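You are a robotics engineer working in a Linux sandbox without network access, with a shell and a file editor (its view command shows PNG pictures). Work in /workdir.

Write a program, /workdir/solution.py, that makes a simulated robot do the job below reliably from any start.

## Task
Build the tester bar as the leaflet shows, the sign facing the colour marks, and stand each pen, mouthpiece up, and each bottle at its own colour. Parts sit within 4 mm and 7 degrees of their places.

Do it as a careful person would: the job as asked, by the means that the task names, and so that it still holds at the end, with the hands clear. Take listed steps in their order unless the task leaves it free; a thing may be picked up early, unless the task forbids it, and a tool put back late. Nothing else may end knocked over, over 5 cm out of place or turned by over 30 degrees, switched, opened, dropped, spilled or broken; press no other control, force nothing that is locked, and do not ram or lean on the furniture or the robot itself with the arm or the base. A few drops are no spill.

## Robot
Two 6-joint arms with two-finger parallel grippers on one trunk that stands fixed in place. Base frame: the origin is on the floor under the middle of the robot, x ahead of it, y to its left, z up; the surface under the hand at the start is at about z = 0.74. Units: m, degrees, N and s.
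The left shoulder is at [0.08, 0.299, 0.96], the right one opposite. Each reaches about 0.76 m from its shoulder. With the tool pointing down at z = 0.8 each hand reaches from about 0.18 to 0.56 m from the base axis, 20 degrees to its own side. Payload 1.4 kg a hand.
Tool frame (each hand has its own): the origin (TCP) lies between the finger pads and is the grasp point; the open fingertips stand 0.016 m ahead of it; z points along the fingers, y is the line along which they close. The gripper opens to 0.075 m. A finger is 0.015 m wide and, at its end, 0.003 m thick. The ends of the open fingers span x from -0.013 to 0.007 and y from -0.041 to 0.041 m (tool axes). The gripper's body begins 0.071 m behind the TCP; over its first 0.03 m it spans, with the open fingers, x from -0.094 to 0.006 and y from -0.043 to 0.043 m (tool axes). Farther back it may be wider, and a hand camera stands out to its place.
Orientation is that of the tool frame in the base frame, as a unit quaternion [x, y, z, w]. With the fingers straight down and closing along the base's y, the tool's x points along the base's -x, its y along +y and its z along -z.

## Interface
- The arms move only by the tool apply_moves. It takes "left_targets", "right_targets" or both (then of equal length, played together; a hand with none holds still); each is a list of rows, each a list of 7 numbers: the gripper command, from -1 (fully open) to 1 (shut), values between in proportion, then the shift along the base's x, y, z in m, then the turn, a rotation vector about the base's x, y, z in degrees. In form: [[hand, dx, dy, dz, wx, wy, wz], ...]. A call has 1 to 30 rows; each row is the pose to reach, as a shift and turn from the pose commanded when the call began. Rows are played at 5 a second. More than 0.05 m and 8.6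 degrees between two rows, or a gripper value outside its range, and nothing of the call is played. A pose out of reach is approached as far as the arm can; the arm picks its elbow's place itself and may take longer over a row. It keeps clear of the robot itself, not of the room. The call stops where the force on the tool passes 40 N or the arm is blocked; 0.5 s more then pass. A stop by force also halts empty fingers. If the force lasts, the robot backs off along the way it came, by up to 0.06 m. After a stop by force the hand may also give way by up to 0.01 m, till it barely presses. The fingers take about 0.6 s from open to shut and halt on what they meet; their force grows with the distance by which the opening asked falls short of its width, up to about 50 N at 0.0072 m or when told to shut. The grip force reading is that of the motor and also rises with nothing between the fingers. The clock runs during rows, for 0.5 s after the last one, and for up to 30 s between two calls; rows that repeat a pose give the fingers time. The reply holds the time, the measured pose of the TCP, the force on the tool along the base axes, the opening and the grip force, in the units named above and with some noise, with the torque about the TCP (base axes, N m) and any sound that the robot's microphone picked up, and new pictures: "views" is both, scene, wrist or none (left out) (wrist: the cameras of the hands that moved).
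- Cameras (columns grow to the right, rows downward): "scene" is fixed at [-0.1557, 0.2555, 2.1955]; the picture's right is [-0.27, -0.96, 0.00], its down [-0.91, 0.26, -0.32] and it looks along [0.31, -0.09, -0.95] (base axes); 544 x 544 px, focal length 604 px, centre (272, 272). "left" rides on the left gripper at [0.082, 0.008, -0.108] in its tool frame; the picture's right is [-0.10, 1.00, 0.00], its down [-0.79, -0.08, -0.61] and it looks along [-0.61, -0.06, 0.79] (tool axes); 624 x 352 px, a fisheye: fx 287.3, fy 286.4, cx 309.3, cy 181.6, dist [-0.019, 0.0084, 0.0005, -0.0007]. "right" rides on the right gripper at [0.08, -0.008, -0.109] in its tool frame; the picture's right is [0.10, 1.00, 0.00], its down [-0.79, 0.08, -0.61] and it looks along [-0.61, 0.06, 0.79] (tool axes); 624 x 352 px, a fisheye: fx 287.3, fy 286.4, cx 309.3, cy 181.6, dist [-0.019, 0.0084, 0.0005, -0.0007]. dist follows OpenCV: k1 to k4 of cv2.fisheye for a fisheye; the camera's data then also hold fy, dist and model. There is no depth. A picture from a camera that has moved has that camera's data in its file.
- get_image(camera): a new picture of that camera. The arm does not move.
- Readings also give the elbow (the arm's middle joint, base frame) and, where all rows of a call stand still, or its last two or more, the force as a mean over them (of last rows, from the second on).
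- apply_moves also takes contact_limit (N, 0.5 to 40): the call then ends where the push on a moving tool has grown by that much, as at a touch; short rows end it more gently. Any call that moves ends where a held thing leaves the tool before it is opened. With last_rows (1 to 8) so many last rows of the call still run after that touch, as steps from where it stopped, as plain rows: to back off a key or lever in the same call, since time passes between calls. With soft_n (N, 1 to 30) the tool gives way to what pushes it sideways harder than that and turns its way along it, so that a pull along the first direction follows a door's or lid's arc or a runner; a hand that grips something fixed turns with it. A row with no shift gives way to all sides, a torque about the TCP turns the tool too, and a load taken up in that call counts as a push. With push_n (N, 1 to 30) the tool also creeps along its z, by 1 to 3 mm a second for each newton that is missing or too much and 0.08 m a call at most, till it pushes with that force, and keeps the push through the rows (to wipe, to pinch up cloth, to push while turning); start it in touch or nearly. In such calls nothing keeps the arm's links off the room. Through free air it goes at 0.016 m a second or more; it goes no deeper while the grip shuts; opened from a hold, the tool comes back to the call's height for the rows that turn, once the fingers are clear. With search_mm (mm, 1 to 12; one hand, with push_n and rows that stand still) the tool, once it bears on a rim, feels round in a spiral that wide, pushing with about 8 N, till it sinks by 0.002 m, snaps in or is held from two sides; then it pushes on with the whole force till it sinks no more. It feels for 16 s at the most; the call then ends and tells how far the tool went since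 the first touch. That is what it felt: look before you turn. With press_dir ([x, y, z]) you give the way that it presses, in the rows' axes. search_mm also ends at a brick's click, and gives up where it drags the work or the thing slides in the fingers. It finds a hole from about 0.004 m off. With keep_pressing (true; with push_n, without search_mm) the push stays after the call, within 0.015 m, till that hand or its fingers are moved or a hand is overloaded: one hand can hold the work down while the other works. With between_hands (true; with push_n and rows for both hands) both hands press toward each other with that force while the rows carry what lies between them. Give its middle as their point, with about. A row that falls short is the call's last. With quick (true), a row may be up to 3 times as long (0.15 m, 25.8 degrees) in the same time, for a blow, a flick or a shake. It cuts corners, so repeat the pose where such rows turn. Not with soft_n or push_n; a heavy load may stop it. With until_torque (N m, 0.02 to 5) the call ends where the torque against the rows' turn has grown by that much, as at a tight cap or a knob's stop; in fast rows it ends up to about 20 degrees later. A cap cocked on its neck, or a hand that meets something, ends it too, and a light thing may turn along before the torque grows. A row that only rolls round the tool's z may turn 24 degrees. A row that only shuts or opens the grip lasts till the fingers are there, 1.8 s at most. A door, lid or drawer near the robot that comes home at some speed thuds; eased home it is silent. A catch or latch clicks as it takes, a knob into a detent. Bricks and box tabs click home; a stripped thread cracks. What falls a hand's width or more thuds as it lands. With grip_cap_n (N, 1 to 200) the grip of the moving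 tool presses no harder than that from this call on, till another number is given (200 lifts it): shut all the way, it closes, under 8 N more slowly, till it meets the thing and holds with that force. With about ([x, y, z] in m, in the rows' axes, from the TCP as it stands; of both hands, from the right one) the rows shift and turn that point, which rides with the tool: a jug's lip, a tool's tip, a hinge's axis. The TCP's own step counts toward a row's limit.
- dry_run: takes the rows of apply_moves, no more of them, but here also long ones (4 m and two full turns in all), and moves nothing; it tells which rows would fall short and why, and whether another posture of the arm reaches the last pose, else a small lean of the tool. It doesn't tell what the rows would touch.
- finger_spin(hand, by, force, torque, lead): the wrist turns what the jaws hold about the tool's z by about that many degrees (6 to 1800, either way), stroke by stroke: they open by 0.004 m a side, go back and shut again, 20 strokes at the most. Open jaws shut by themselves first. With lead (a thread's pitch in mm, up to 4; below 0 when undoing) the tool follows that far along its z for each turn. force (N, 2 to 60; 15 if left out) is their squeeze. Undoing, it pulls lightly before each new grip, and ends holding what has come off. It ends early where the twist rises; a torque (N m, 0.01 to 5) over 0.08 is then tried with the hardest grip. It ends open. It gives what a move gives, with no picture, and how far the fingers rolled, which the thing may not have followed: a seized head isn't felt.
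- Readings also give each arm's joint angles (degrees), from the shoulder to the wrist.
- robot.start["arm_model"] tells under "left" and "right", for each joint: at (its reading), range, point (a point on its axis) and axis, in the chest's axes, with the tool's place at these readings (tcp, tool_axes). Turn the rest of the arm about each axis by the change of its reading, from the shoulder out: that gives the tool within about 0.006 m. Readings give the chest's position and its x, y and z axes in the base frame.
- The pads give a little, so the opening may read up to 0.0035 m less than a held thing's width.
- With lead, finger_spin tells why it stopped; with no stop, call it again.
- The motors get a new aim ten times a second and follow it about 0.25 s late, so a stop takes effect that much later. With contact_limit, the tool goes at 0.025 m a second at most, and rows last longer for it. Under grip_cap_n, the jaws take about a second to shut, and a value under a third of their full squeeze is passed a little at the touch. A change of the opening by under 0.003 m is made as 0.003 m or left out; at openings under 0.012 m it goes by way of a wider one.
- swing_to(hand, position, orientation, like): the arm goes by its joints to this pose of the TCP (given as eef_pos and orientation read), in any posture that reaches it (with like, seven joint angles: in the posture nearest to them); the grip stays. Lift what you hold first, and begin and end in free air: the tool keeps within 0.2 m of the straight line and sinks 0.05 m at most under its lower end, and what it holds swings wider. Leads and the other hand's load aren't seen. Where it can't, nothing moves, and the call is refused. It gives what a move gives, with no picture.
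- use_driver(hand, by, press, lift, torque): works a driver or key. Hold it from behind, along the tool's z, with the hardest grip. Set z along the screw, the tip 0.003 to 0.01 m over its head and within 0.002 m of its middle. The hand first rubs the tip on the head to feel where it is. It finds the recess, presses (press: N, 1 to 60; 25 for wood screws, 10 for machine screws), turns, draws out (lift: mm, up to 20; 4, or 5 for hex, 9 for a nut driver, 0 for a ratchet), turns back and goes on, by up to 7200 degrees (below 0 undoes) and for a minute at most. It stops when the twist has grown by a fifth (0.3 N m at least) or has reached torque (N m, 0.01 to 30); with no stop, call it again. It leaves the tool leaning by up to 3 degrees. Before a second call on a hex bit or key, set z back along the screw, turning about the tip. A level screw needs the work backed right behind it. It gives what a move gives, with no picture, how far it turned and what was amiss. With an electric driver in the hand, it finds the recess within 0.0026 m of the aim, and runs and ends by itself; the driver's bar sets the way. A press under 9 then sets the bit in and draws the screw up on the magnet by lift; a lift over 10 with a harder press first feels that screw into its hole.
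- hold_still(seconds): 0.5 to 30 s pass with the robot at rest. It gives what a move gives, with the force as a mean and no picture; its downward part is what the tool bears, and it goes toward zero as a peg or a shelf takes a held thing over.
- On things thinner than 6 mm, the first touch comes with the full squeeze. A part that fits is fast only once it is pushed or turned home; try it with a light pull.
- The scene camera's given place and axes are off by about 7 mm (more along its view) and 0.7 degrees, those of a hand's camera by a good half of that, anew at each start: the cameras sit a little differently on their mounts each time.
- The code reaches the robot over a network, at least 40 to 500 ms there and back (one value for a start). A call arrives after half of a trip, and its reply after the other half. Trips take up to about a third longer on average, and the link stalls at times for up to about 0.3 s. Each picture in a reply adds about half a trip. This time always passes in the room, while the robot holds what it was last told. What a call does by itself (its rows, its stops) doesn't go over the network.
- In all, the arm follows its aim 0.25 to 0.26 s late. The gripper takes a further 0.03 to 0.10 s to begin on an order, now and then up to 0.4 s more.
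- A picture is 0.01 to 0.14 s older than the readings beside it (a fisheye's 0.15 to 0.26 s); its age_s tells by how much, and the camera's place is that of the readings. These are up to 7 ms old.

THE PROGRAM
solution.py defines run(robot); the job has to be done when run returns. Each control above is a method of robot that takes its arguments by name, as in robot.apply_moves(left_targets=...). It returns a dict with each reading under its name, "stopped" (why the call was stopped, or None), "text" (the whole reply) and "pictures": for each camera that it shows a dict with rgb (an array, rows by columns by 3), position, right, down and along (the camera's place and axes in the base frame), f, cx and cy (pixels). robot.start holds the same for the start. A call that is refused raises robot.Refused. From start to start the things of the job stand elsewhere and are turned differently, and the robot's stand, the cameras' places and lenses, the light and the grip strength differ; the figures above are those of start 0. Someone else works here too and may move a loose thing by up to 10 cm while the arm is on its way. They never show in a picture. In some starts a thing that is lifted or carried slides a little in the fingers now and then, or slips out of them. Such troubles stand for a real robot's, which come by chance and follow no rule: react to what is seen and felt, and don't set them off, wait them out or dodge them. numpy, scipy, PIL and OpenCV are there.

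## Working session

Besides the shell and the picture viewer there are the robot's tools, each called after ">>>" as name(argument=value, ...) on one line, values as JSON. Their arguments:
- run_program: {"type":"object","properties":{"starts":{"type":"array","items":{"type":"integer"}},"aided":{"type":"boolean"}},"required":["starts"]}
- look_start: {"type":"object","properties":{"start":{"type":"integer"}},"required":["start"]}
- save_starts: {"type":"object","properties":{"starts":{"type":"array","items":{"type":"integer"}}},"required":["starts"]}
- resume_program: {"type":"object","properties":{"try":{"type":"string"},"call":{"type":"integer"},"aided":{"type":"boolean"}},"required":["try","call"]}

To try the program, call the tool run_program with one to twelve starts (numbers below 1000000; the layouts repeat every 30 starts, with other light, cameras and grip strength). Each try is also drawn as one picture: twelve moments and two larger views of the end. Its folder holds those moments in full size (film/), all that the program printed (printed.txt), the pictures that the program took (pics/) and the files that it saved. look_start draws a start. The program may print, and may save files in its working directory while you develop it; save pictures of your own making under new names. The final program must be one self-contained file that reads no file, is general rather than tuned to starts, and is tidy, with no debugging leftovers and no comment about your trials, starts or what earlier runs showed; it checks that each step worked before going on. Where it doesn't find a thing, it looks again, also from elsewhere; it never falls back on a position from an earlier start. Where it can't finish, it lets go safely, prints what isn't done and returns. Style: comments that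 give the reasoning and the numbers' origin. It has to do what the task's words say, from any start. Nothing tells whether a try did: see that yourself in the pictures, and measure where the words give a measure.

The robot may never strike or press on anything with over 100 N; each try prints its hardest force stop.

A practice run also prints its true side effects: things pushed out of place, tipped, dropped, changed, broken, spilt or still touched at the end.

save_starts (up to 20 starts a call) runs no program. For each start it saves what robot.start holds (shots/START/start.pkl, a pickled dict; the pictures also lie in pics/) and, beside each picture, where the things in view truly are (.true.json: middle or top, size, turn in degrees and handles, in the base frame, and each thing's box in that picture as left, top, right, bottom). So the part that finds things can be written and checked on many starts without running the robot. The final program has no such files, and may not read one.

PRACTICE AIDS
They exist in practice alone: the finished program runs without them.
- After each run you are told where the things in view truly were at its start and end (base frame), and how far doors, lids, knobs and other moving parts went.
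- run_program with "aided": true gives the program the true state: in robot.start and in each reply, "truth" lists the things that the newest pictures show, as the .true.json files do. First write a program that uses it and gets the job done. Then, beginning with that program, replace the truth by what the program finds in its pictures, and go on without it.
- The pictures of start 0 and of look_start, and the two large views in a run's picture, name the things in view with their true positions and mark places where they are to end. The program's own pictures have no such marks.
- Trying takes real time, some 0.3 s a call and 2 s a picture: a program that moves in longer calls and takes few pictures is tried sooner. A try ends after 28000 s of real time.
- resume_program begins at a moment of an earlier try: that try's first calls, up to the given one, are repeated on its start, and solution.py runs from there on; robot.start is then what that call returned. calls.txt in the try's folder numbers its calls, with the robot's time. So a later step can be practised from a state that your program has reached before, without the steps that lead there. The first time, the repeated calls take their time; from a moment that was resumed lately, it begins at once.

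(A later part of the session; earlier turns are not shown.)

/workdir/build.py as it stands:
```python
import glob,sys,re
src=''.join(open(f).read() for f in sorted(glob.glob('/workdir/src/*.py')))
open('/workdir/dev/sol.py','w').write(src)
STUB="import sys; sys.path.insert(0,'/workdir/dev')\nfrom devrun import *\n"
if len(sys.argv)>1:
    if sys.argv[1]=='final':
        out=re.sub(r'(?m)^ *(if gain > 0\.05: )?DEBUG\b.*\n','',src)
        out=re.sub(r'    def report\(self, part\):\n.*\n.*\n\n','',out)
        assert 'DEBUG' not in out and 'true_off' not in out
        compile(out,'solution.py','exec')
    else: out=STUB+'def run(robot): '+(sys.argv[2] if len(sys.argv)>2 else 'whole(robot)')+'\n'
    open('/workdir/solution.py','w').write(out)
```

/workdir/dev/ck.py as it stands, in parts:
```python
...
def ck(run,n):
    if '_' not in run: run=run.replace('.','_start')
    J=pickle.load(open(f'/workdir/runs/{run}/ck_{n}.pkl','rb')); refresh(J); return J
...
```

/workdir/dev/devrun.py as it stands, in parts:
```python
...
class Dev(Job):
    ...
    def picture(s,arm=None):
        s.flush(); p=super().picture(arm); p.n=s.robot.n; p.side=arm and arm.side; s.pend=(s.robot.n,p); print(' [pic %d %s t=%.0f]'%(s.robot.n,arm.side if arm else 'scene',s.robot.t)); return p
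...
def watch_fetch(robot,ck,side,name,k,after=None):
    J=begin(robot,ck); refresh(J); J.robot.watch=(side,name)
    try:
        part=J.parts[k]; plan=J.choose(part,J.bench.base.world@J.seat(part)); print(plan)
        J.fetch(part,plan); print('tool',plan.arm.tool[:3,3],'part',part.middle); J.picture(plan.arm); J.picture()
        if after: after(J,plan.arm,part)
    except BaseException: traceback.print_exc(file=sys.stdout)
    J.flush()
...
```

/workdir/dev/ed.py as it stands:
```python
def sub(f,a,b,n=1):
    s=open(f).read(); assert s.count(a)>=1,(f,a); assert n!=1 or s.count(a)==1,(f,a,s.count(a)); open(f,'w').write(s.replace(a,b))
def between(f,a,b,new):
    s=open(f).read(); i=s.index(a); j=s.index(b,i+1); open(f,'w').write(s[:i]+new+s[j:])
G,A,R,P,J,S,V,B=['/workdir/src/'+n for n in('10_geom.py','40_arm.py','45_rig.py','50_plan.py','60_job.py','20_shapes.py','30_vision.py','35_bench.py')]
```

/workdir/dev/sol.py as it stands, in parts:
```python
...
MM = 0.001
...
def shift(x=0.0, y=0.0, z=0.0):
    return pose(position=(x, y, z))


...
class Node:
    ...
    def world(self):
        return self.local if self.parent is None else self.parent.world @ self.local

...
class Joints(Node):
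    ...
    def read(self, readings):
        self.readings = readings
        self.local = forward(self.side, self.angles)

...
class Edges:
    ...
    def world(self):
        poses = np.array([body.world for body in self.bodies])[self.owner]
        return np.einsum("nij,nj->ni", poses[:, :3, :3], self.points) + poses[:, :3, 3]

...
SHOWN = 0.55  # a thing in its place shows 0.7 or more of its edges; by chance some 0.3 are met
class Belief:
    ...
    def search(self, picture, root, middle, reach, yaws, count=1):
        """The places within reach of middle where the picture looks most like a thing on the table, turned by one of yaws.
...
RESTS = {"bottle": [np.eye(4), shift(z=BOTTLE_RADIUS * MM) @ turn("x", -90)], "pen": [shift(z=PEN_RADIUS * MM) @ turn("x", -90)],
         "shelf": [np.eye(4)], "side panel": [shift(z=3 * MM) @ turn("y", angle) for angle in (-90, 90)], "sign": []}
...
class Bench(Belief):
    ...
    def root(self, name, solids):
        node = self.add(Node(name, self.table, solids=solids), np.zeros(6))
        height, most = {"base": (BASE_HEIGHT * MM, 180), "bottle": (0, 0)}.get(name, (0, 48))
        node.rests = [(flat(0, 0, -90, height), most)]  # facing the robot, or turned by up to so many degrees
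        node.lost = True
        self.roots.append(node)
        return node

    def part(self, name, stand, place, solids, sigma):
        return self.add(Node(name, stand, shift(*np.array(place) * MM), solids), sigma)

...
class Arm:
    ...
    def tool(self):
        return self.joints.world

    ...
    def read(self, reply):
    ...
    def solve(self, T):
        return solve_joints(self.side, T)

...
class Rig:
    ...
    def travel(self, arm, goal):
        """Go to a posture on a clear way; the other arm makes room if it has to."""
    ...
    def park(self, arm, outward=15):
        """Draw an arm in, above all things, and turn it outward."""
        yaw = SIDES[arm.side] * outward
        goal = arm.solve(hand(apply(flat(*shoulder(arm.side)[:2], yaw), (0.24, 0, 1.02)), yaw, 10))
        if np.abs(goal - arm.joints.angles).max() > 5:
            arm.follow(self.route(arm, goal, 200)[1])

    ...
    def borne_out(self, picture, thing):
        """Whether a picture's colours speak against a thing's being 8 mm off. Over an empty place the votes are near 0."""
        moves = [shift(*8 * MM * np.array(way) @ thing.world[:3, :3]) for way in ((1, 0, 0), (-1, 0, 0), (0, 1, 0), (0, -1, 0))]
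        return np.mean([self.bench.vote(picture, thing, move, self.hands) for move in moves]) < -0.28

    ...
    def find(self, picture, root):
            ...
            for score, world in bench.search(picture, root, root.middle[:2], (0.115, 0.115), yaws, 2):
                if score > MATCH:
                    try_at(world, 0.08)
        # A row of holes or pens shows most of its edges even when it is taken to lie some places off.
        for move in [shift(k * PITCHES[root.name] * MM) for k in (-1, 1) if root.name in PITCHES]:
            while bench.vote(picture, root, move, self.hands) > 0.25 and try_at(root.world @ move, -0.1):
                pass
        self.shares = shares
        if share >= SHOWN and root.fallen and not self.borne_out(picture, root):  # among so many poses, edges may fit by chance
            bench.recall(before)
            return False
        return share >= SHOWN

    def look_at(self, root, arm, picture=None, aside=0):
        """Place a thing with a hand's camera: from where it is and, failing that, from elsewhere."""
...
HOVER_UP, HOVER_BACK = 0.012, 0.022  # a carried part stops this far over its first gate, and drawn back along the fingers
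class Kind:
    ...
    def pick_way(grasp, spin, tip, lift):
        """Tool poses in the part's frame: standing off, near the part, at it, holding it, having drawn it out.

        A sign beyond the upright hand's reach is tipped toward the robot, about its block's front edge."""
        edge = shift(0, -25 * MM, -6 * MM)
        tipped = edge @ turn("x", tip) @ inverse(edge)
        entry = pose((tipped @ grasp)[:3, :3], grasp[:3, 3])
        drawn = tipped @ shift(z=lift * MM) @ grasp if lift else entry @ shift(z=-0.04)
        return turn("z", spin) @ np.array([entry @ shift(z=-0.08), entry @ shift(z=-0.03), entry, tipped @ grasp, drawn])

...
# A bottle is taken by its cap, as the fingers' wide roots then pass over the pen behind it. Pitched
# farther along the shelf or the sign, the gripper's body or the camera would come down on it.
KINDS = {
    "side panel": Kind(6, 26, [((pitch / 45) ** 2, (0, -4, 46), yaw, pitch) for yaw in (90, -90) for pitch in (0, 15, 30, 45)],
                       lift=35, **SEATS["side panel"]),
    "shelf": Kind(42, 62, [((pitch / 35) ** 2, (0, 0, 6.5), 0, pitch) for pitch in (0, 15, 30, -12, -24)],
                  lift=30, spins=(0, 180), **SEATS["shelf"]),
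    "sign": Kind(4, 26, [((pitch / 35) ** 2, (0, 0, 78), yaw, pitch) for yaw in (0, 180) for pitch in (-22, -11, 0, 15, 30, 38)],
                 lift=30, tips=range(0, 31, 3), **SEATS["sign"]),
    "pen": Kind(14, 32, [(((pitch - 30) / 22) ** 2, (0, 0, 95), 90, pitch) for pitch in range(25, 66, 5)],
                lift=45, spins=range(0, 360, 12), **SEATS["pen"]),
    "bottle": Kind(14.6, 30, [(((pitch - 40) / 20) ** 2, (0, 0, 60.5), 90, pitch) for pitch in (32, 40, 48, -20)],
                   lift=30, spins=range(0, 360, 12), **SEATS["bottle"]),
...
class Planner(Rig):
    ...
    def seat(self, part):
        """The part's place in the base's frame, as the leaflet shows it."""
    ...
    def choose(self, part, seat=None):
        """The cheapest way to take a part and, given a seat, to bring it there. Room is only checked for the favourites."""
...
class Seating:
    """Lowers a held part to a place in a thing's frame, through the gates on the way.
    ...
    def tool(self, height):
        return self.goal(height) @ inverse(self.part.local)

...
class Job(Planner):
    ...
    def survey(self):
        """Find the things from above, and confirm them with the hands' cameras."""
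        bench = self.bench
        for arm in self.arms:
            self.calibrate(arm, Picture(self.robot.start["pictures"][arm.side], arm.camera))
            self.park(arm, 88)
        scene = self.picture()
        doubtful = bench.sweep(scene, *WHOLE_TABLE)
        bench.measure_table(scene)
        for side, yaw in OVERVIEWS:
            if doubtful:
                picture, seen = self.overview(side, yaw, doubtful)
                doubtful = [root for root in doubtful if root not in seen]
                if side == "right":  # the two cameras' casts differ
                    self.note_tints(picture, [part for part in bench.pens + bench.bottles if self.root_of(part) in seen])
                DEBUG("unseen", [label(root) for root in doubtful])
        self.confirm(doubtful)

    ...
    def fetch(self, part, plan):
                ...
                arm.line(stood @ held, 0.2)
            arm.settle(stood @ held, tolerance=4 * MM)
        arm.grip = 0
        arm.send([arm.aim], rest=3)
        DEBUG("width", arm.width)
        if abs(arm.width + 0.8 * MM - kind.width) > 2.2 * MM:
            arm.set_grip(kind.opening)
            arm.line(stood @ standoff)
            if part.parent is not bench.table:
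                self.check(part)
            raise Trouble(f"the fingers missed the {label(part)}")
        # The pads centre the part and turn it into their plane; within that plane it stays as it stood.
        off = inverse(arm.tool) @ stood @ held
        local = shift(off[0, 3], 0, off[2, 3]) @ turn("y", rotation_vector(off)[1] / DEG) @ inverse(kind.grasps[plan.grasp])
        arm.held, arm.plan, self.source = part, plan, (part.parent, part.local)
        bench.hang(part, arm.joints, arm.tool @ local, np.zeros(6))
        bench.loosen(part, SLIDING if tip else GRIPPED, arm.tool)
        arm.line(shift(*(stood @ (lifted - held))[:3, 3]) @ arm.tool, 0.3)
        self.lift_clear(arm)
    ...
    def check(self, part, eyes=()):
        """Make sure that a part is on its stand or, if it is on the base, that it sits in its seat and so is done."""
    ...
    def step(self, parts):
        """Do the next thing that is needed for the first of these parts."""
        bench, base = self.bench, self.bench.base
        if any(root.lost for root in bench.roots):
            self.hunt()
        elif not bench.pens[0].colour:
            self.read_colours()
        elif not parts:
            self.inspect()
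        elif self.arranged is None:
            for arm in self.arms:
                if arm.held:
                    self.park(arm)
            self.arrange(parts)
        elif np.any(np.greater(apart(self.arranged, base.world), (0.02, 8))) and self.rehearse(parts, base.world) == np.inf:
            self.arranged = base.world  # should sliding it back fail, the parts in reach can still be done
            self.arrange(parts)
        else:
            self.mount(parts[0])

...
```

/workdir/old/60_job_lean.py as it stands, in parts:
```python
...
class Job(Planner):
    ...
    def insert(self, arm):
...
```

```bash
cd /workdir && python3 - <<'E'
import sys; sys.path.insert(0,'dev')
from ed import *
sub(R,"""        if share >= SHOWN and root.fallen and not self.borne_out(picture, root):  # among so many poses, edges may fit by chance
""","""        if share >= SHOWN and root.name in RESTS and not self.borne_out(picture, root):  # a lone part's few edges may fit by chance
""")
sub(P,"""                 lift=30, tips=range""","""                 lift=55, tips=range""")
sub(P,"""[(((pitch - 40) / 20) ** 2, (0, 0, 60.5), 90, pitch) for pitch in (32, 40, 48, -20)],""",
"""[(((pitch - 40) / 20) ** 2, (0, -max(pitch - 26, 0) / 6, 62.5), 90, pitch) for pitch in (32, 40, 48, -20)],""")
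sub(P,"""# farther along the shelf or the sign, the gripper's body or the camera would come down on it.
""","""# farther along the shelf or the sign, the gripper's body or the camera would come down on it. The lifts
# exceed the stands' holes by 20 mm, as a stretched arm falls short; a tipped block clings to the sign for 20 mm more.
""")
sub(J,"""            if part.parent is not bench.table:
                self.check(part)
            raise Trouble""","""            if part.parent is bench.table:
                self.look_at(part, arm, self.picture(arm))
            else:
                self.check(part)
            raise Trouble""")
sub(J,"""                self.park(arm)
        undone""","""                self.park(arm, 88)
        undone""")
E
python3 build.py dev; cat > /tmp/a.py <<'E'
import sys; sys.path.insert(0,'/workdir/dev')
from ck import *
for d in sorted(glob.glob('/workdir/runs/02[14]_start*')):
    txt=open(d+'/out.txt').read()
    m=re.search(r'== CK (\d+) next sign.*\n(plan sign .*)',txt)
    if not m: continue
    J=ck(d.split('/')[-1],int(m[1])); p=J.choose(J.bench.sign,J.bench.base.world@J.seat(J.bench.sign))
    print(d[-12:],m[2][:14],m[2][-15:],'->',round(p.cost,2),p[2:])
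E
OMP_NUM_THREADS=1 python3 /tmp/a.py
```

```text
/021_start32 plan sign 6.09  left (0, 8, 0) -> 6.18 (0, 8, 0)
/021_start34 plan sign 0.40  left (2, 0, 0) -> 0.41 (2, 0, 0)
/021_start37 plan sign 0.75  left (9, 0, 0) -> 0.76 (9, 0, 0)
/024_start44 plan sign 0.86  left (2, 1, 0) -> 0.86 (2, 1, 0)
/024_start45 plan sign 2.55  left (2, 4, 0) -> 2.56 (2, 4, 0)
/024_start46 plan sign 2.05  left (2, 2, 0) -> 2.07 (2, 2, 0)
/024_start47 plan sign 2.09  left (2, 3, 0) -> 2.09 (2, 3, 0)
/024_start48 plan sign 1.25  left (3, 1, 0) -> 1.26 (3, 1, 0)
/024_start49 plan sign 1.23  left (2, 0, 0) -> 1.24 (2, 0, 0)
/024_start50 plan sign 1.50  left (2, 2, 0) -> 1.51 (2, 2, 0)
/024_start51 plan sign 4.86  left (1, 5, 0) -> 4.94 (1, 5, 0)
/024_start52 plan sign 1.50  left (2, 2, 0) -> 1.51 (2, 2, 0)
/024_start53 plan sign 0.85  left (2, 1, 0) -> 0.86 (2, 1, 0)
/024_start54 plan sign 1.41  left (2, 2, 0) -> 1.42 (2, 2, 0)
/024_start55 plan sign 1.08  left (3, 1, 0) -> 1.09 (3, 1, 0)
```

```bash
cd /workdir && grep -h "next sign" runs/021_start32/out.txt runs/024_start47/out.txt; sed -n 154p runs/024_start51/calls.txt; sed -n 222p runs/024_start47/calls.txt; cat >> dev/devrun.py <<'E'
def pick_ck(robot,options):
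    """the checkpoint whose time is that of the resumed moment"""
    def t(run,n): return float([l for l in open(f'/workdir/runs/{run}/calls.txt') if l.split()[0]==str(n)][0].split()[1])
    run,n=min(options,key=lambda o:abs(t(*o)-robot.start['time_s']))
    return f'/workdir/runs/{run}/ck_{n}.pkl'
def carry(J,arm,part):
    s=Seating(J,arm,J.bench.base,J.seat(part)); J.travel(arm,arm.solve(s.tool(KINDS[part.name].gates[0]+HOVER_UP)@shift(z=-HOVER_BACK))); J.park(arm,15); J.picture()
E
cat > solution.py <<'E'
import sys; sys.path.insert(0,'/workdir/dev')
from devrun import *
def run(robot): watch_fetch(robot,pick_ck(robot,[('024_start51',154),('024_start47',222),('021_start32',int(open('/workdir/dev/n.txt').read()))]),'left','sign',3,carry)
E
grep -h -m1 "next sign" runs/021_start32/out.txt | awk '{print $3}' > dev/n.txt; cat dev/n.txt
```

```text
== CK 305 next sign cpu 147
== CK 222 next sign cpu 138
154 409.2 s get_image
222 443.5 s get_image
305
```

>>> resume_program(try="024_start51", call=154, aided=true)

```text
start 51: the program ran to its end; ended at 457 s after 18 calls; force stops 0; side effects: tb sign is still touched; picture: runs/029_start51/film.png
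truly, at the start (base frame, m): tester bar base middle [0.499, 0.22, 0.751], turned -135.0 degrees; side panel middle [0.514, 0.471, 0.79], turned -94.0 degrees; side panel middle [0.51, 0.411, 0.79], turned -94.0 degrees; pen shelf middle [0.374, 0.536, 0.757], turned -78.0 degrees; sign middle [0.64, 0.539, 0.79], turned -94.0 degrees; brown tester pen middle [0.639, -0.124, 0.81], turned 78.0 degrees; tobacco tester bottle middle [0.519, -0.118, 0.771], turned -64.0 degrees; green tester pen middle [0.668, 0.008, 0.81], turned 78.0 degrees; menthol tester bottle middle [0.404, 0.037, 0.771], turned 56.0 degrees; yellow tester pen middle [0.63, -0.168, 0.81], turned 78.0 degrees; vanilla tester bottle middle [0.485, 0.047, 0.771], turned 16.0 degrees; red tester pen middle [0.658, -0.036, 0.81], turned 78.0 degrees; cherry tester bottle middle [0.407, -0.144, 0.771], turned -145.0 degrees; blue tester pen middle [0.649, -0.08, 0.81], turned 78.0 degrees; blueberry tester bottle middle [0.445, -0.03, 0.771], turned -3.0 degrees; panel block middle [0.512, 0.441, 0.749], turned -94.0 degrees
truly, at the end (base frame, m): tester bar base middle [0.409, 0.224, 0.751], turned -91.0 degrees; side panel middle [0.433, 0.335, 0.791], turned -91.0 degrees; side panel middle [0.429, 0.111, 0.791], turned -91.0 degrees; pen shelf middle [0.418, 0.224, 0.812], turned 89.0 degrees; sign middle [0.32, 0.351, 0.994], turned 11.0 degrees; brown tester pen middle [0.639, -0.124, 0.81], turned 78.0 degrees; tobacco tester bottle middle [0.519, -0.118, 0.771], turned -64.0 degrees; green tester pen middle [0.668, 0.008, 0.81], turned 78.0 degrees; menthol tester bottle middle [0.385, 0.01, 0.751], turned -32.0 degrees; yellow tester pen middle [0.63, -0.168, 0.81], turned 78.0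 degrees; vanilla tester bottle middle [0.485, 0.047, 0.771], turned 16.0 degrees; red tester pen middle [0.658, -0.036, 0.81], turned 78.0 degrees; cherry tester bottle middle [0.407, -0.144, 0.771], turned -145.0 degrees; blue tester pen middle [0.649, -0.08, 0.81], turned 78.0 degrees; blueberry tester bottle middle [0.445, -0.03, 0.771], turned -3.0 degrees; shelf rest middle [0.374, 0.536, 0.747], turned -78.0 degrees
```

>>> resume_program(try="024_start47", call=222, aided=true)

```text
start 47: the program ran to its end; ended at 476 s after 13 calls; force stops 0; side effects: tb sign is still touched; picture: runs/030_start47/film.png
truly, at the start (base frame, m): tester bar base middle [0.388, 0.11, 0.751], turned 105.0 degrees; side panel middle [0.473, 0.395, 0.79], turned -91.0 degrees; side panel middle [0.472, 0.335, 0.79], turned -91.0 degrees; pen shelf middle [0.38, 0.505, 0.757], turned -93.0 degrees; sign middle [0.588, 0.468, 0.79], turned -81.0 degrees; brown tester pen middle [0.579, -0.222, 0.81], turned 84.0 degrees; tobacco tester bottle middle [0.411, -0.278, 0.771], turned -18.0 degrees; green tester pen middle [0.594, -0.088, 0.81], turned 84.0 degrees; menthol tester bottle middle [0.284, -0.082, 0.771], turned 23.0 degrees; yellow tester pen middle [0.574, -0.267, 0.81], turned 84.0 degrees; vanilla tester bottle middle [0.613, 0.027, 0.771], turned 173.0 degrees; red tester pen middle [0.589, -0.133, 0.81], turned 84.0 degrees; cherry tester bottle middle [0.394, -0.143, 0.771], turned -75.0 degrees; blue tester pen middle [0.584, -0.177, 0.81], turned 84.0 degrees; blueberry tester bottle middle [0.507, -0.069, 0.771], turned -3.0 degrees; shelf rest middle [0.38, 0.505, 0.747], turned -93.0 degrees
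truly, at the end (base frame, m): tester bar base middle [0.397, 0.133, 0.751], turned -35.0 degrees; side panel middle [0.317, 0.215, 0.791], turned -35.0 degrees; side panel middle [0.501, 0.087, 0.791], turned -35.0 degrees; pen shelf middle [0.402, 0.142, 0.812], turned 145.0 degrees; sign middle [0.313, 0.358, 0.991], turned 14.0 degrees; brown tester pen middle [0.579, -0.222, 0.81], turned 84.0 degrees; tobacco tester bottle middle [0.411, -0.278, 0.771], turned -18.0 degrees; green tester pen middle [0.594, -0.088, 0.81], turned 84.0 degrees; menthol tester bottle middle [0.284, -0.082, 0.771], turned 23.0 degrees; yellow tester pen middle [0.574, -0.267, 0.81], turned 84.0 degrees; vanilla tester bottle middle [0.613, 0.027, 0.771], turned 173.0 degrees; red tester pen middle [0.589, -0.133, 0.81], turned 84.0 degrees; cherry tester bottle middle [0.394, -0.143, 0.771], turned -75.0 degrees; blue tester pen middle [0.584, -0.177, 0.81], turned 84.0 degrees; blueberry tester bottle middle [0.507, -0.069, 0.771], turned -3.0 degrees; panel block middle [0.472, 0.365, 0.749], turned -91.0 degrees
```

```bash
cd /workdir && for d in runs/029* runs/030*; do echo $d; grep -B2 -A12 '^width' $d/out.txt | sed -E 's/\[-?[0-9.]+, -?[0-9.]+, 0.0, [^]]*\]//' | cut -c1-200; done
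```

```text
runs/029_start51
   W 164 apply [0.6211, 0.5473, 0.8374] 0.0162  [('sign', [0.631, 0.539, 0.792], 13, -94.0), ('sign block', [0.64, 0.539, 0.752], 8, -94.0)]
   W 165 apply [0.6215, 0.5474, 0.8376] 0.0034  [('sign', [0.627, 0.539, 0.793], 17, -95.0), ('sign block', [0.639, 0.539, 0.754], 11, -95.0)]
width 0.0034
   W 166 apply [0.6009, 0.5473, 0.8797] 0.0034  [('sign', [0.606, 0.539, 0.835], 15, -95.0), ('sign block', [0.622, 0.538, 0.749], 0, -95.0)]
tool [0.5658 0.5783 0.8682] part [0.574  0.5785 0.8374]
   W 167 get_i None None None [('sign', [0.606, 0.539, 0.835], 15, -95.0), ('sign block', [0.622, 0.538, 0.749], 0, -95.0)]
 [pic 167 left t=439]
   W 168 get_i None None None [('sign', [0.606, 0.54, 0.835], 15, -95.0), ('sign block', [0.622, 0.538, 0.749], 0, -95.0)]
 [pic 168 scene t=439]
   W 169 apply [0.6012, 0.5479, 0.881] 0.0034  [('sign', [0.607, 0.54, 0.836], 15, -95.0), ('sign block', [0.622, 0.538, 0.749], 0, -95.0)]
   W 170 apply [0.4551, 0.2091, 0.9462] 0.0034  [('sign', [0.453, 0.216, 0.911], 0, -92.0)]
   way 2 miss 2   W 171 apply [0.3085, 0.3548, 1.0265] 0.0034  [('sign', [0.32, 0.351, 0.994], 21, 11.0)]
   W 172 get_i None None None [('sign', [0.32, 0.351, 0.994], 21, 11.0)]
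 [pic 172 scene t=456]
runs/030_start47
   W 228 apply [0.5707, 0.4773, 0.828] 0.0163  [('sign', [0.584, 0.467, 0.791], 7, -81.0), ('sign block', [0.589, 0.468, 0.75], 2, -81.0)]
   W 229 apply [0.5704, 0.4775, 0.8286] 0.0035  [('sign', [0.58, 0.467, 0.792], 11, -81.0), ('sign block', [0.587, 0.468, 0.751], 6, -81.0)]
width 0.0035
   W 230 apply [0.5557, 0.4746, 0.8744] 0.0035  [('sign', [0.565, 0.463, 0.837], 9, -81.0), ('sign block', [0.579, 0.466, 0.749], 0, -81.0)]
tool [0.5447 0.48   0.8691] part [0.5499 0.48   0.8388]
   W 231 get_i None None None [('sign', [0.565, 0.463, 0.837], 9, -81.0), ('sign block', [0.579, 0.466, 0.749], 0, -81.0)]
 [pic 231 left t=468]
   W 232 get_i None None None [('sign', [0.565, 0.463, 0.837], 10, -81.0), ('sign block', [0.579, 0.466, 0.749], 0, -81.0)]
 [pic 232 scene t=468]
   W 233 apply [0.4206, 0.1646, 0.9433] 0.0035  [('sign', [0.426, 0.167, 0.909], 1, -35.0)]
   way 3 miss 2   W 234 apply [0.3043, 0.3609, 1.0231] 0.0035  [('sign', [0.313, 0.358, 0.991], 10, 14.0)]
   W 235 get_i None None None [('sign', [0.313, 0.358, 0.991], 10, 14.0)]
 [pic 235 scene t=476]
```

```bash
cd /workdir && python3 - <<'E'
import sys; sys.path.insert(0,'dev')
from ed import *
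sub(P,"drawn = tipped @ shift(z=lift * MM) @ grasp if lift","drawn = shift(z=lift * MM) @ tipped @ grasp if lift")
E
python3 build.py dev; OMP_NUM_THREADS=1 python3 /tmp/a.py | awk '{print $1,$4,$(NF-3),$(NF-2),$(NF-1),$NF}' | tr '\n' ';'; cat > solution.py <<'E'
import sys; sys.path.insert(0,'/workdir/dev')
from devrun import *
def run(robot): watch_fetch(robot,pick_ck(robot,[('024_start51',154),('024_start47',222),('021_start32',305)]),'left','sign',3,carry)
E
```

```text
/021_start32 6.09 6.0 (0, 8, 0);/021_start34 0.40 0.41 (2, 0, 0);/021_start37 0.75 0.76 (9, 0, 0);/024_start44 0.86 0.86 (2, 1, 0);/024_start45 2.55 2.56 (2, 4, 0);/024_start46 2.05 2.03 (2, 2, 0);/024_start47 2.09 2.09 (2, 3, 0);/024_start48 1.25 1.26 (3, 1, 0);/024_start49 1.23 1.24 (2, 0, 0);/024_start50 1.50 1.51 (2, 2, 0);/024_start51 4.86 4.79 (1, 5, 0);/024_start52 1.50 1.51 (2, 2, 0);/024_start53 0.85 0.86 (2, 1, 0);/024_start54 1.41 1.42 (2, 2, 0);/024_start55 1.08 1.09 (3, 1, 0);
```

>>> resume_program(try="021_start32", call=305, aided=true)

```text
start 32: the program ran to its end; ended at 602 s after 23 calls; force stops 0; side effects: tb sign is still touched; picture: runs/031_start32/film.png
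truly, at the start (base frame, m): tester bar base middle [0.528, 0.186, 0.751], turned -177.0 degrees; side panel middle [0.514, 0.457, 0.79], turned -72.0 degrees; side panel middle [0.532, 0.4, 0.79], turned -72.0 degrees; pen shelf middle [0.383, 0.502, 0.757], turned -87.0 degrees; sign middle [0.66, 0.551, 0.79], turned -96.0 degrees; brown tester pen middle [0.628, -0.098, 0.81], turned 71.0 degrees; tobacco tester bottle middle [0.317, -0.106, 0.771], turned 59.0 degrees; green tester pen middle [0.672, 0.03, 0.81], turned 71.0 degrees; menthol tester bottle middle [0.464, 0.069, 0.771], turned 5.0 degrees; yellow tester pen middle [0.613, -0.14, 0.81], turned 71.0 degrees; vanilla tester bottle middle [0.489, 0.006, 0.771], turned -2.0 degrees; red tester pen middle [0.657, -0.013, 0.81], turned 71.0 degrees; cherry tester bottle middle [0.409, -0.178, 0.771], turned -52.0 degrees; blue tester pen middle [0.643, -0.055, 0.81], turned 71.0 degrees; blueberry tester bottle middle [0.398, -0.021, 0.771], turned -29.0 degrees; shelf rest middle [0.383, 0.502, 0.747], turned -87.0 degrees
truly, at the end (base frame, m): tester bar base middle [0.378, 0.202, 0.751], turned -111.0 degrees; side panel middle [0.438, 0.299, 0.791], turned -111.0 degrees; side panel middle [0.359, 0.089, 0.791], turned -111.0 degrees; pen shelf middle [0.386, 0.198, 0.812], turned -111.0 degrees; sign middle [0.29, 0.381, 0.998], turned 17.0 degrees; brown tester pen middle [0.628, -0.098, 0.81], turned 71.0 degrees; tobacco tester bottle middle [0.317, -0.106, 0.771], turned 59.0 degrees; green tester pen middle [0.672, 0.03, 0.81], turned 71.0 degrees; menthol tester bottle middle [0.464, 0.069, 0.771], turned 5.0 degrees; yellow tester pen middle [0.613, -0.14, 0.81], turned 71.0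 degrees; vanilla tester bottle middle [0.489, 0.006, 0.771], turned -2.0 degrees; red tester pen middle [0.657, -0.013, 0.81], turned 71.0 degrees; cherry tester bottle middle [0.409, -0.178, 0.771], turned -52.0 degrees; blue tester pen middle [0.643, -0.055, 0.81], turned 71.0 degrees; blueberry tester bottle middle [0.398, -0.021, 0.771], turned -29.0 degrees; shelf rest middle [0.383, 0.502, 0.747], turned -87.0 degrees
```

```bash
cd /workdir && for d in runs/031*; do echo $d; cat $d/out.txt | sed -E 's/\[-?[0-9.]+, -?[0-9.]+, 0.0, [^]]*\]//' | cut -c1-200 | tail -22; done
```

```text
runs/031_start32
   W 312 apply [0.6618, 0.5564, 0.8161] 0.0262  [('sign', [0.66, 0.551, 0.79], 2, -96.0), ('sign block', [0.662, 0.55, 0.749], 0, -96.0)]
   W 313 apply [0.6621, 0.5565, 0.815] 0.0262  [('sign', [0.66, 0.551, 0.79], 2, -96.0), ('sign block', [0.662, 0.55, 0.749], 0, -96.0)]
   W 314 apply [0.6593, 0.5553, 0.8047] 0.0262  [('sign', [0.66, 0.551, 0.79], 2, -96.0), ('sign block', [0.662, 0.55, 0.749], 0, -96.0)]
   W 315 apply [0.6633, 0.5571, 0.8125] 0.0262  [('sign', [0.66, 0.551, 0.79], 2, -96.0), ('sign block', [0.662, 0.55, 0.749], 0, -96.0)]
   W 316 apply [0.6609, 0.5564, 0.8092] 0.0262  [('sign', [0.66, 0.551, 0.79], 2, -96.0), ('sign block', [0.662, 0.55, 0.749], 0, -96.0)]
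   W 317 apply [0.6478, 0.5563, 0.8113] 0.0163  [('sign', [0.653, 0.551, 0.792], 10, -96.0), ('sign block', [0.66, 0.55, 0.751], 5, -96.0)]
   W 318 apply [0.6261, 0.5593, 0.8121] 0.0163  [('sign', [0.641, 0.552, 0.794], 23, -96.0), ('sign block', [0.657, 0.551, 0.756], 18, -96.0)]
   W 319 apply [0.6266, 0.5597, 0.8129] 0.0034  [('sign', [0.637, 0.553, 0.794], 26, -96.0), ('sign block', [0.655, 0.551, 0.757], 21, -96.0)]
width 0.0034
   W 320 apply [0.6177, 0.5566, 0.855] 0.0034  [('sign', [0.627, 0.55, 0.835], 24, -96.0), ('sign block', [0.651, 0.551, 0.775], 26, -90.0)]
tool [0.642  0.5276 0.8673] part [0.6551 0.5245 0.8368]
   W 321 get_i None None None [('sign', [0.627, 0.55, 0.835], 24, -96.0), ('sign block', [0.651, 0.551, 0.775], 26, -90.0)]
 [pic 321 left t=576]
   W 322 get_i None None None [('sign', [0.627, 0.55, 0.835], 24, -96.0), ('sign block', [0.651, 0.551, 0.775], 26, -90.0)]
 [pic 322 scene t=576]
   W 323 apply [0.6183, 0.5569, 0.8558] 0.0034  [('sign', [0.627, 0.551, 0.836], 24, -96.0), ('sign block', [0.651, 0.552, 0.775], 26, -90.0)]
   W 324 apply [0.6186, 0.557, 0.857] 0.0034  [('sign', [0.628, 0.551, 0.837], 24, -96.0), ('sign block', [0.652, 0.552, 0.775], 26, -90.0)]
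   W 325 apply [0.5004, 0.3725, 0.962] 0.0034  [('sign', [0.506, 0.365, 0.941], 16, -101.0), ('sign block', [0.654, 0.557, 0.749], 0, -88.0)]
   W 326 apply [0.4198, 0.1826, 0.9425] 0.0034  [('sign', [0.417, 0.172, 0.915], 1, -111.0)]
   way 8 miss 4   W 327 apply [0.2754, 0.3692, 1.0211] 0.0034  [('sign', [0.29, 0.381, 0.998], 32, 17.0)]
   W 328 get_i None None None [('sign', [0.29, 0.381, 0.998], 32, 17.0)]
 [pic 328 scene t=602]
```

```bash
cd /workdir && python3 - <<'E'
import sys; sys.path.insert(0,'dev')
from ed import *
sub(P,"drawn = shift(z=lift * MM) @ tipped @ grasp if lift","drawn = tipped @ shift(z=lift * MM) @ grasp if lift")
E
python3 build.py dev; cat > solution.py <<'E'
import sys; sys.path.insert(0,'/workdir/dev')
from devrun import *
def run(robot): watch_fetch(robot,pick_ck(robot,[('024_start51',154),('024_start47',222),('021_start32',305)]),'left','sign',3,carry)
E
cat > w.sh <<'E'
#!/bin/bash
d=$(ls -d /workdir/runs/* | tail -1); echo $d; grep -B1 -A${1:-12} '^width' $d/out.txt | grep -v 'get_i\|\[pic' | sed -E 's/\[-?[0-9.]+, -?[0-9.]+, 0.0, [^]]*\]//' | cut -c1-200
E
chmod +x w.sh
```

```text
(no output)
```

>>> resume_program(try="021_start32", call=305, aided=true)

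```text
start 32: the program ran to its end; ended at 604 s after 24 calls; force stops 0; side effects: tb sign is still touched; picture: runs/032_start32/film.png
truly, at the start (base frame, m): tester bar base middle [0.528, 0.186, 0.751], turned -177.0 degrees; side panel middle [0.514, 0.457, 0.79], turned -72.0 degrees; side panel middle [0.532, 0.4, 0.79], turned -72.0 degrees; pen shelf middle [0.383, 0.502, 0.757], turned -87.0 degrees; sign middle [0.66, 0.551, 0.79], turned -96.0 degrees; brown tester pen middle [0.628, -0.098, 0.81], turned 71.0 degrees; tobacco tester bottle middle [0.317, -0.106, 0.771], turned 59.0 degrees; green tester pen middle [0.672, 0.03, 0.81], turned 71.0 degrees; menthol tester bottle middle [0.464, 0.069, 0.771], turned 5.0 degrees; yellow tester pen middle [0.613, -0.14, 0.81], turned 71.0 degrees; vanilla tester bottle middle [0.489, 0.006, 0.771], turned -2.0 degrees; red tester pen middle [0.657, -0.013, 0.81], turned 71.0 degrees; cherry tester bottle middle [0.409, -0.178, 0.771], turned -52.0 degrees; blue tester pen middle [0.643, -0.055, 0.81], turned 71.0 degrees; blueberry tester bottle middle [0.398, -0.021, 0.771], turned -29.0 degrees; shelf rest middle [0.383, 0.502, 0.747], turned -87.0 degrees
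truly, at the end (base frame, m): tester bar base middle [0.378, 0.202, 0.751], turned -111.0 degrees; side panel middle [0.438, 0.299, 0.791], turned -111.0 degrees; side panel middle [0.359, 0.089, 0.791], turned -111.0 degrees; pen shelf middle [0.386, 0.198, 0.812], turned -111.0 degrees; sign middle [0.291, 0.379, 0.999], turned 17.0 degrees; brown tester pen middle [0.628, -0.098, 0.81], turned 71.0 degrees; tobacco tester bottle middle [0.317, -0.106, 0.771], turned 59.0 degrees; green tester pen middle [0.672, 0.03, 0.81], turned 71.0 degrees; menthol tester bottle middle [0.464, 0.069, 0.771], turned 5.0 degrees; yellow tester pen middle [0.613, -0.14, 0.81], turned 71.0 degrees; vanilla tester bottle middle [0.489, 0.006, 0.771], turned -2.0 degrees; red tester pen middle [0.657, -0.013, 0.81], turned 71.0 degrees; cherry tester bottle middle [0.409, -0.178, 0.771], turned -52.0 degrees; blue tester pen middle [0.643, -0.055, 0.81], turned 71.0 degrees; blueberry tester bottle middle [0.398, -0.021, 0.771], turned -29.0 degrees; shelf rest middle [0.383, 0.502, 0.747], turned -87.0 degrees
```

```bash
cd /workdir && ./w.sh
```

```text
/workdir/runs/032_start32
   W 320 apply [0.6268, 0.5582, 0.8102] 0.0034  [('sign', [0.636, 0.553, 0.794], 26, -96.0), ('sign block', [0.654, 0.551, 0.757], 20, -96.0)]
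width 0.0034
   W 321 apply [0.5994, 0.5585, 0.8511] 0.0034  [('sign', [0.609, 0.554, 0.834], 25, -96.0), ('sign block', [0.634, 0.549, 0.749], 0, -97.0)]
tool [0.6233 0.5307 0.8635] part [0.6361 0.5292 0.8359]
   W 324 apply [0.5986, 0.5588, 0.8515] 0.0034  [('sign', [0.608, 0.554, 0.834], 25, -96.0), ('sign block', [0.634, 0.549, 0.749], 0, -97.0)]
   W 325 apply [0.5984, 0.5589, 0.8516] 0.0034  [('sign', [0.607, 0.554, 0.835], 25, -96.0), ('sign block', [0.634, 0.549, 0.749], 0, -97.0)]
   W 326 apply [0.4982, 0.3521, 0.96] 0.0034  [('sign', [0.503, 0.345, 0.941], 15, -102.0), ('sign block', [0.634, 0.549, 0.749], 0, -97.0)]
   W 327 apply [0.4194, 0.1827, 0.9407] 0.0034  [('sign', [0.417, 0.174, 0.915], 1, -110.0)]
   way 8 miss 2   W 328 apply [0.2779, 0.3683, 1.0206] 0.0034  [('sign', [0.291, 0.379, 0.999], 32, 17.0)]
```

```bash
cd /workdir && cat build.py && ls
```

```text
import glob,sys,re
src=''.join(open(f).read() for f in sorted(glob.glob('/workdir/src/*.py')))
open('/workdir/dev/sol.py','w').write(src)
STUB="import sys; sys.path.insert(0,'/workdir/dev')\nfrom devrun import *\n"
if len(sys.argv)>1:
    if sys.argv[1]=='final':
        out=re.sub(r'(?m)^ *(if gain > 0\.05: )?DEBUG\b.*\n','',src)
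        out=re.sub(r'    def report\(self, part\):\n.*\n.*\n\n','',out)
        assert 'DEBUG' not in out and 'true_off' not in out
        compile(out,'solution.py','exec')
    else: out=STUB+'def run(robot): '+(sys.argv[2] if len(sys.argv)>2 else 'whole(robot)')+'\n'
    open('/workdir/solution.py','w').write(out)
build.py
cal1.pkl
cal1x.pkl
dev
ev.sh
kin0.py
lay.py
lg.py
mk.sh
mont.py
old
pics
runs
sheet.py
shots
show.sh
sol_020.py
solution.py
src
start0
v
w.sh
```

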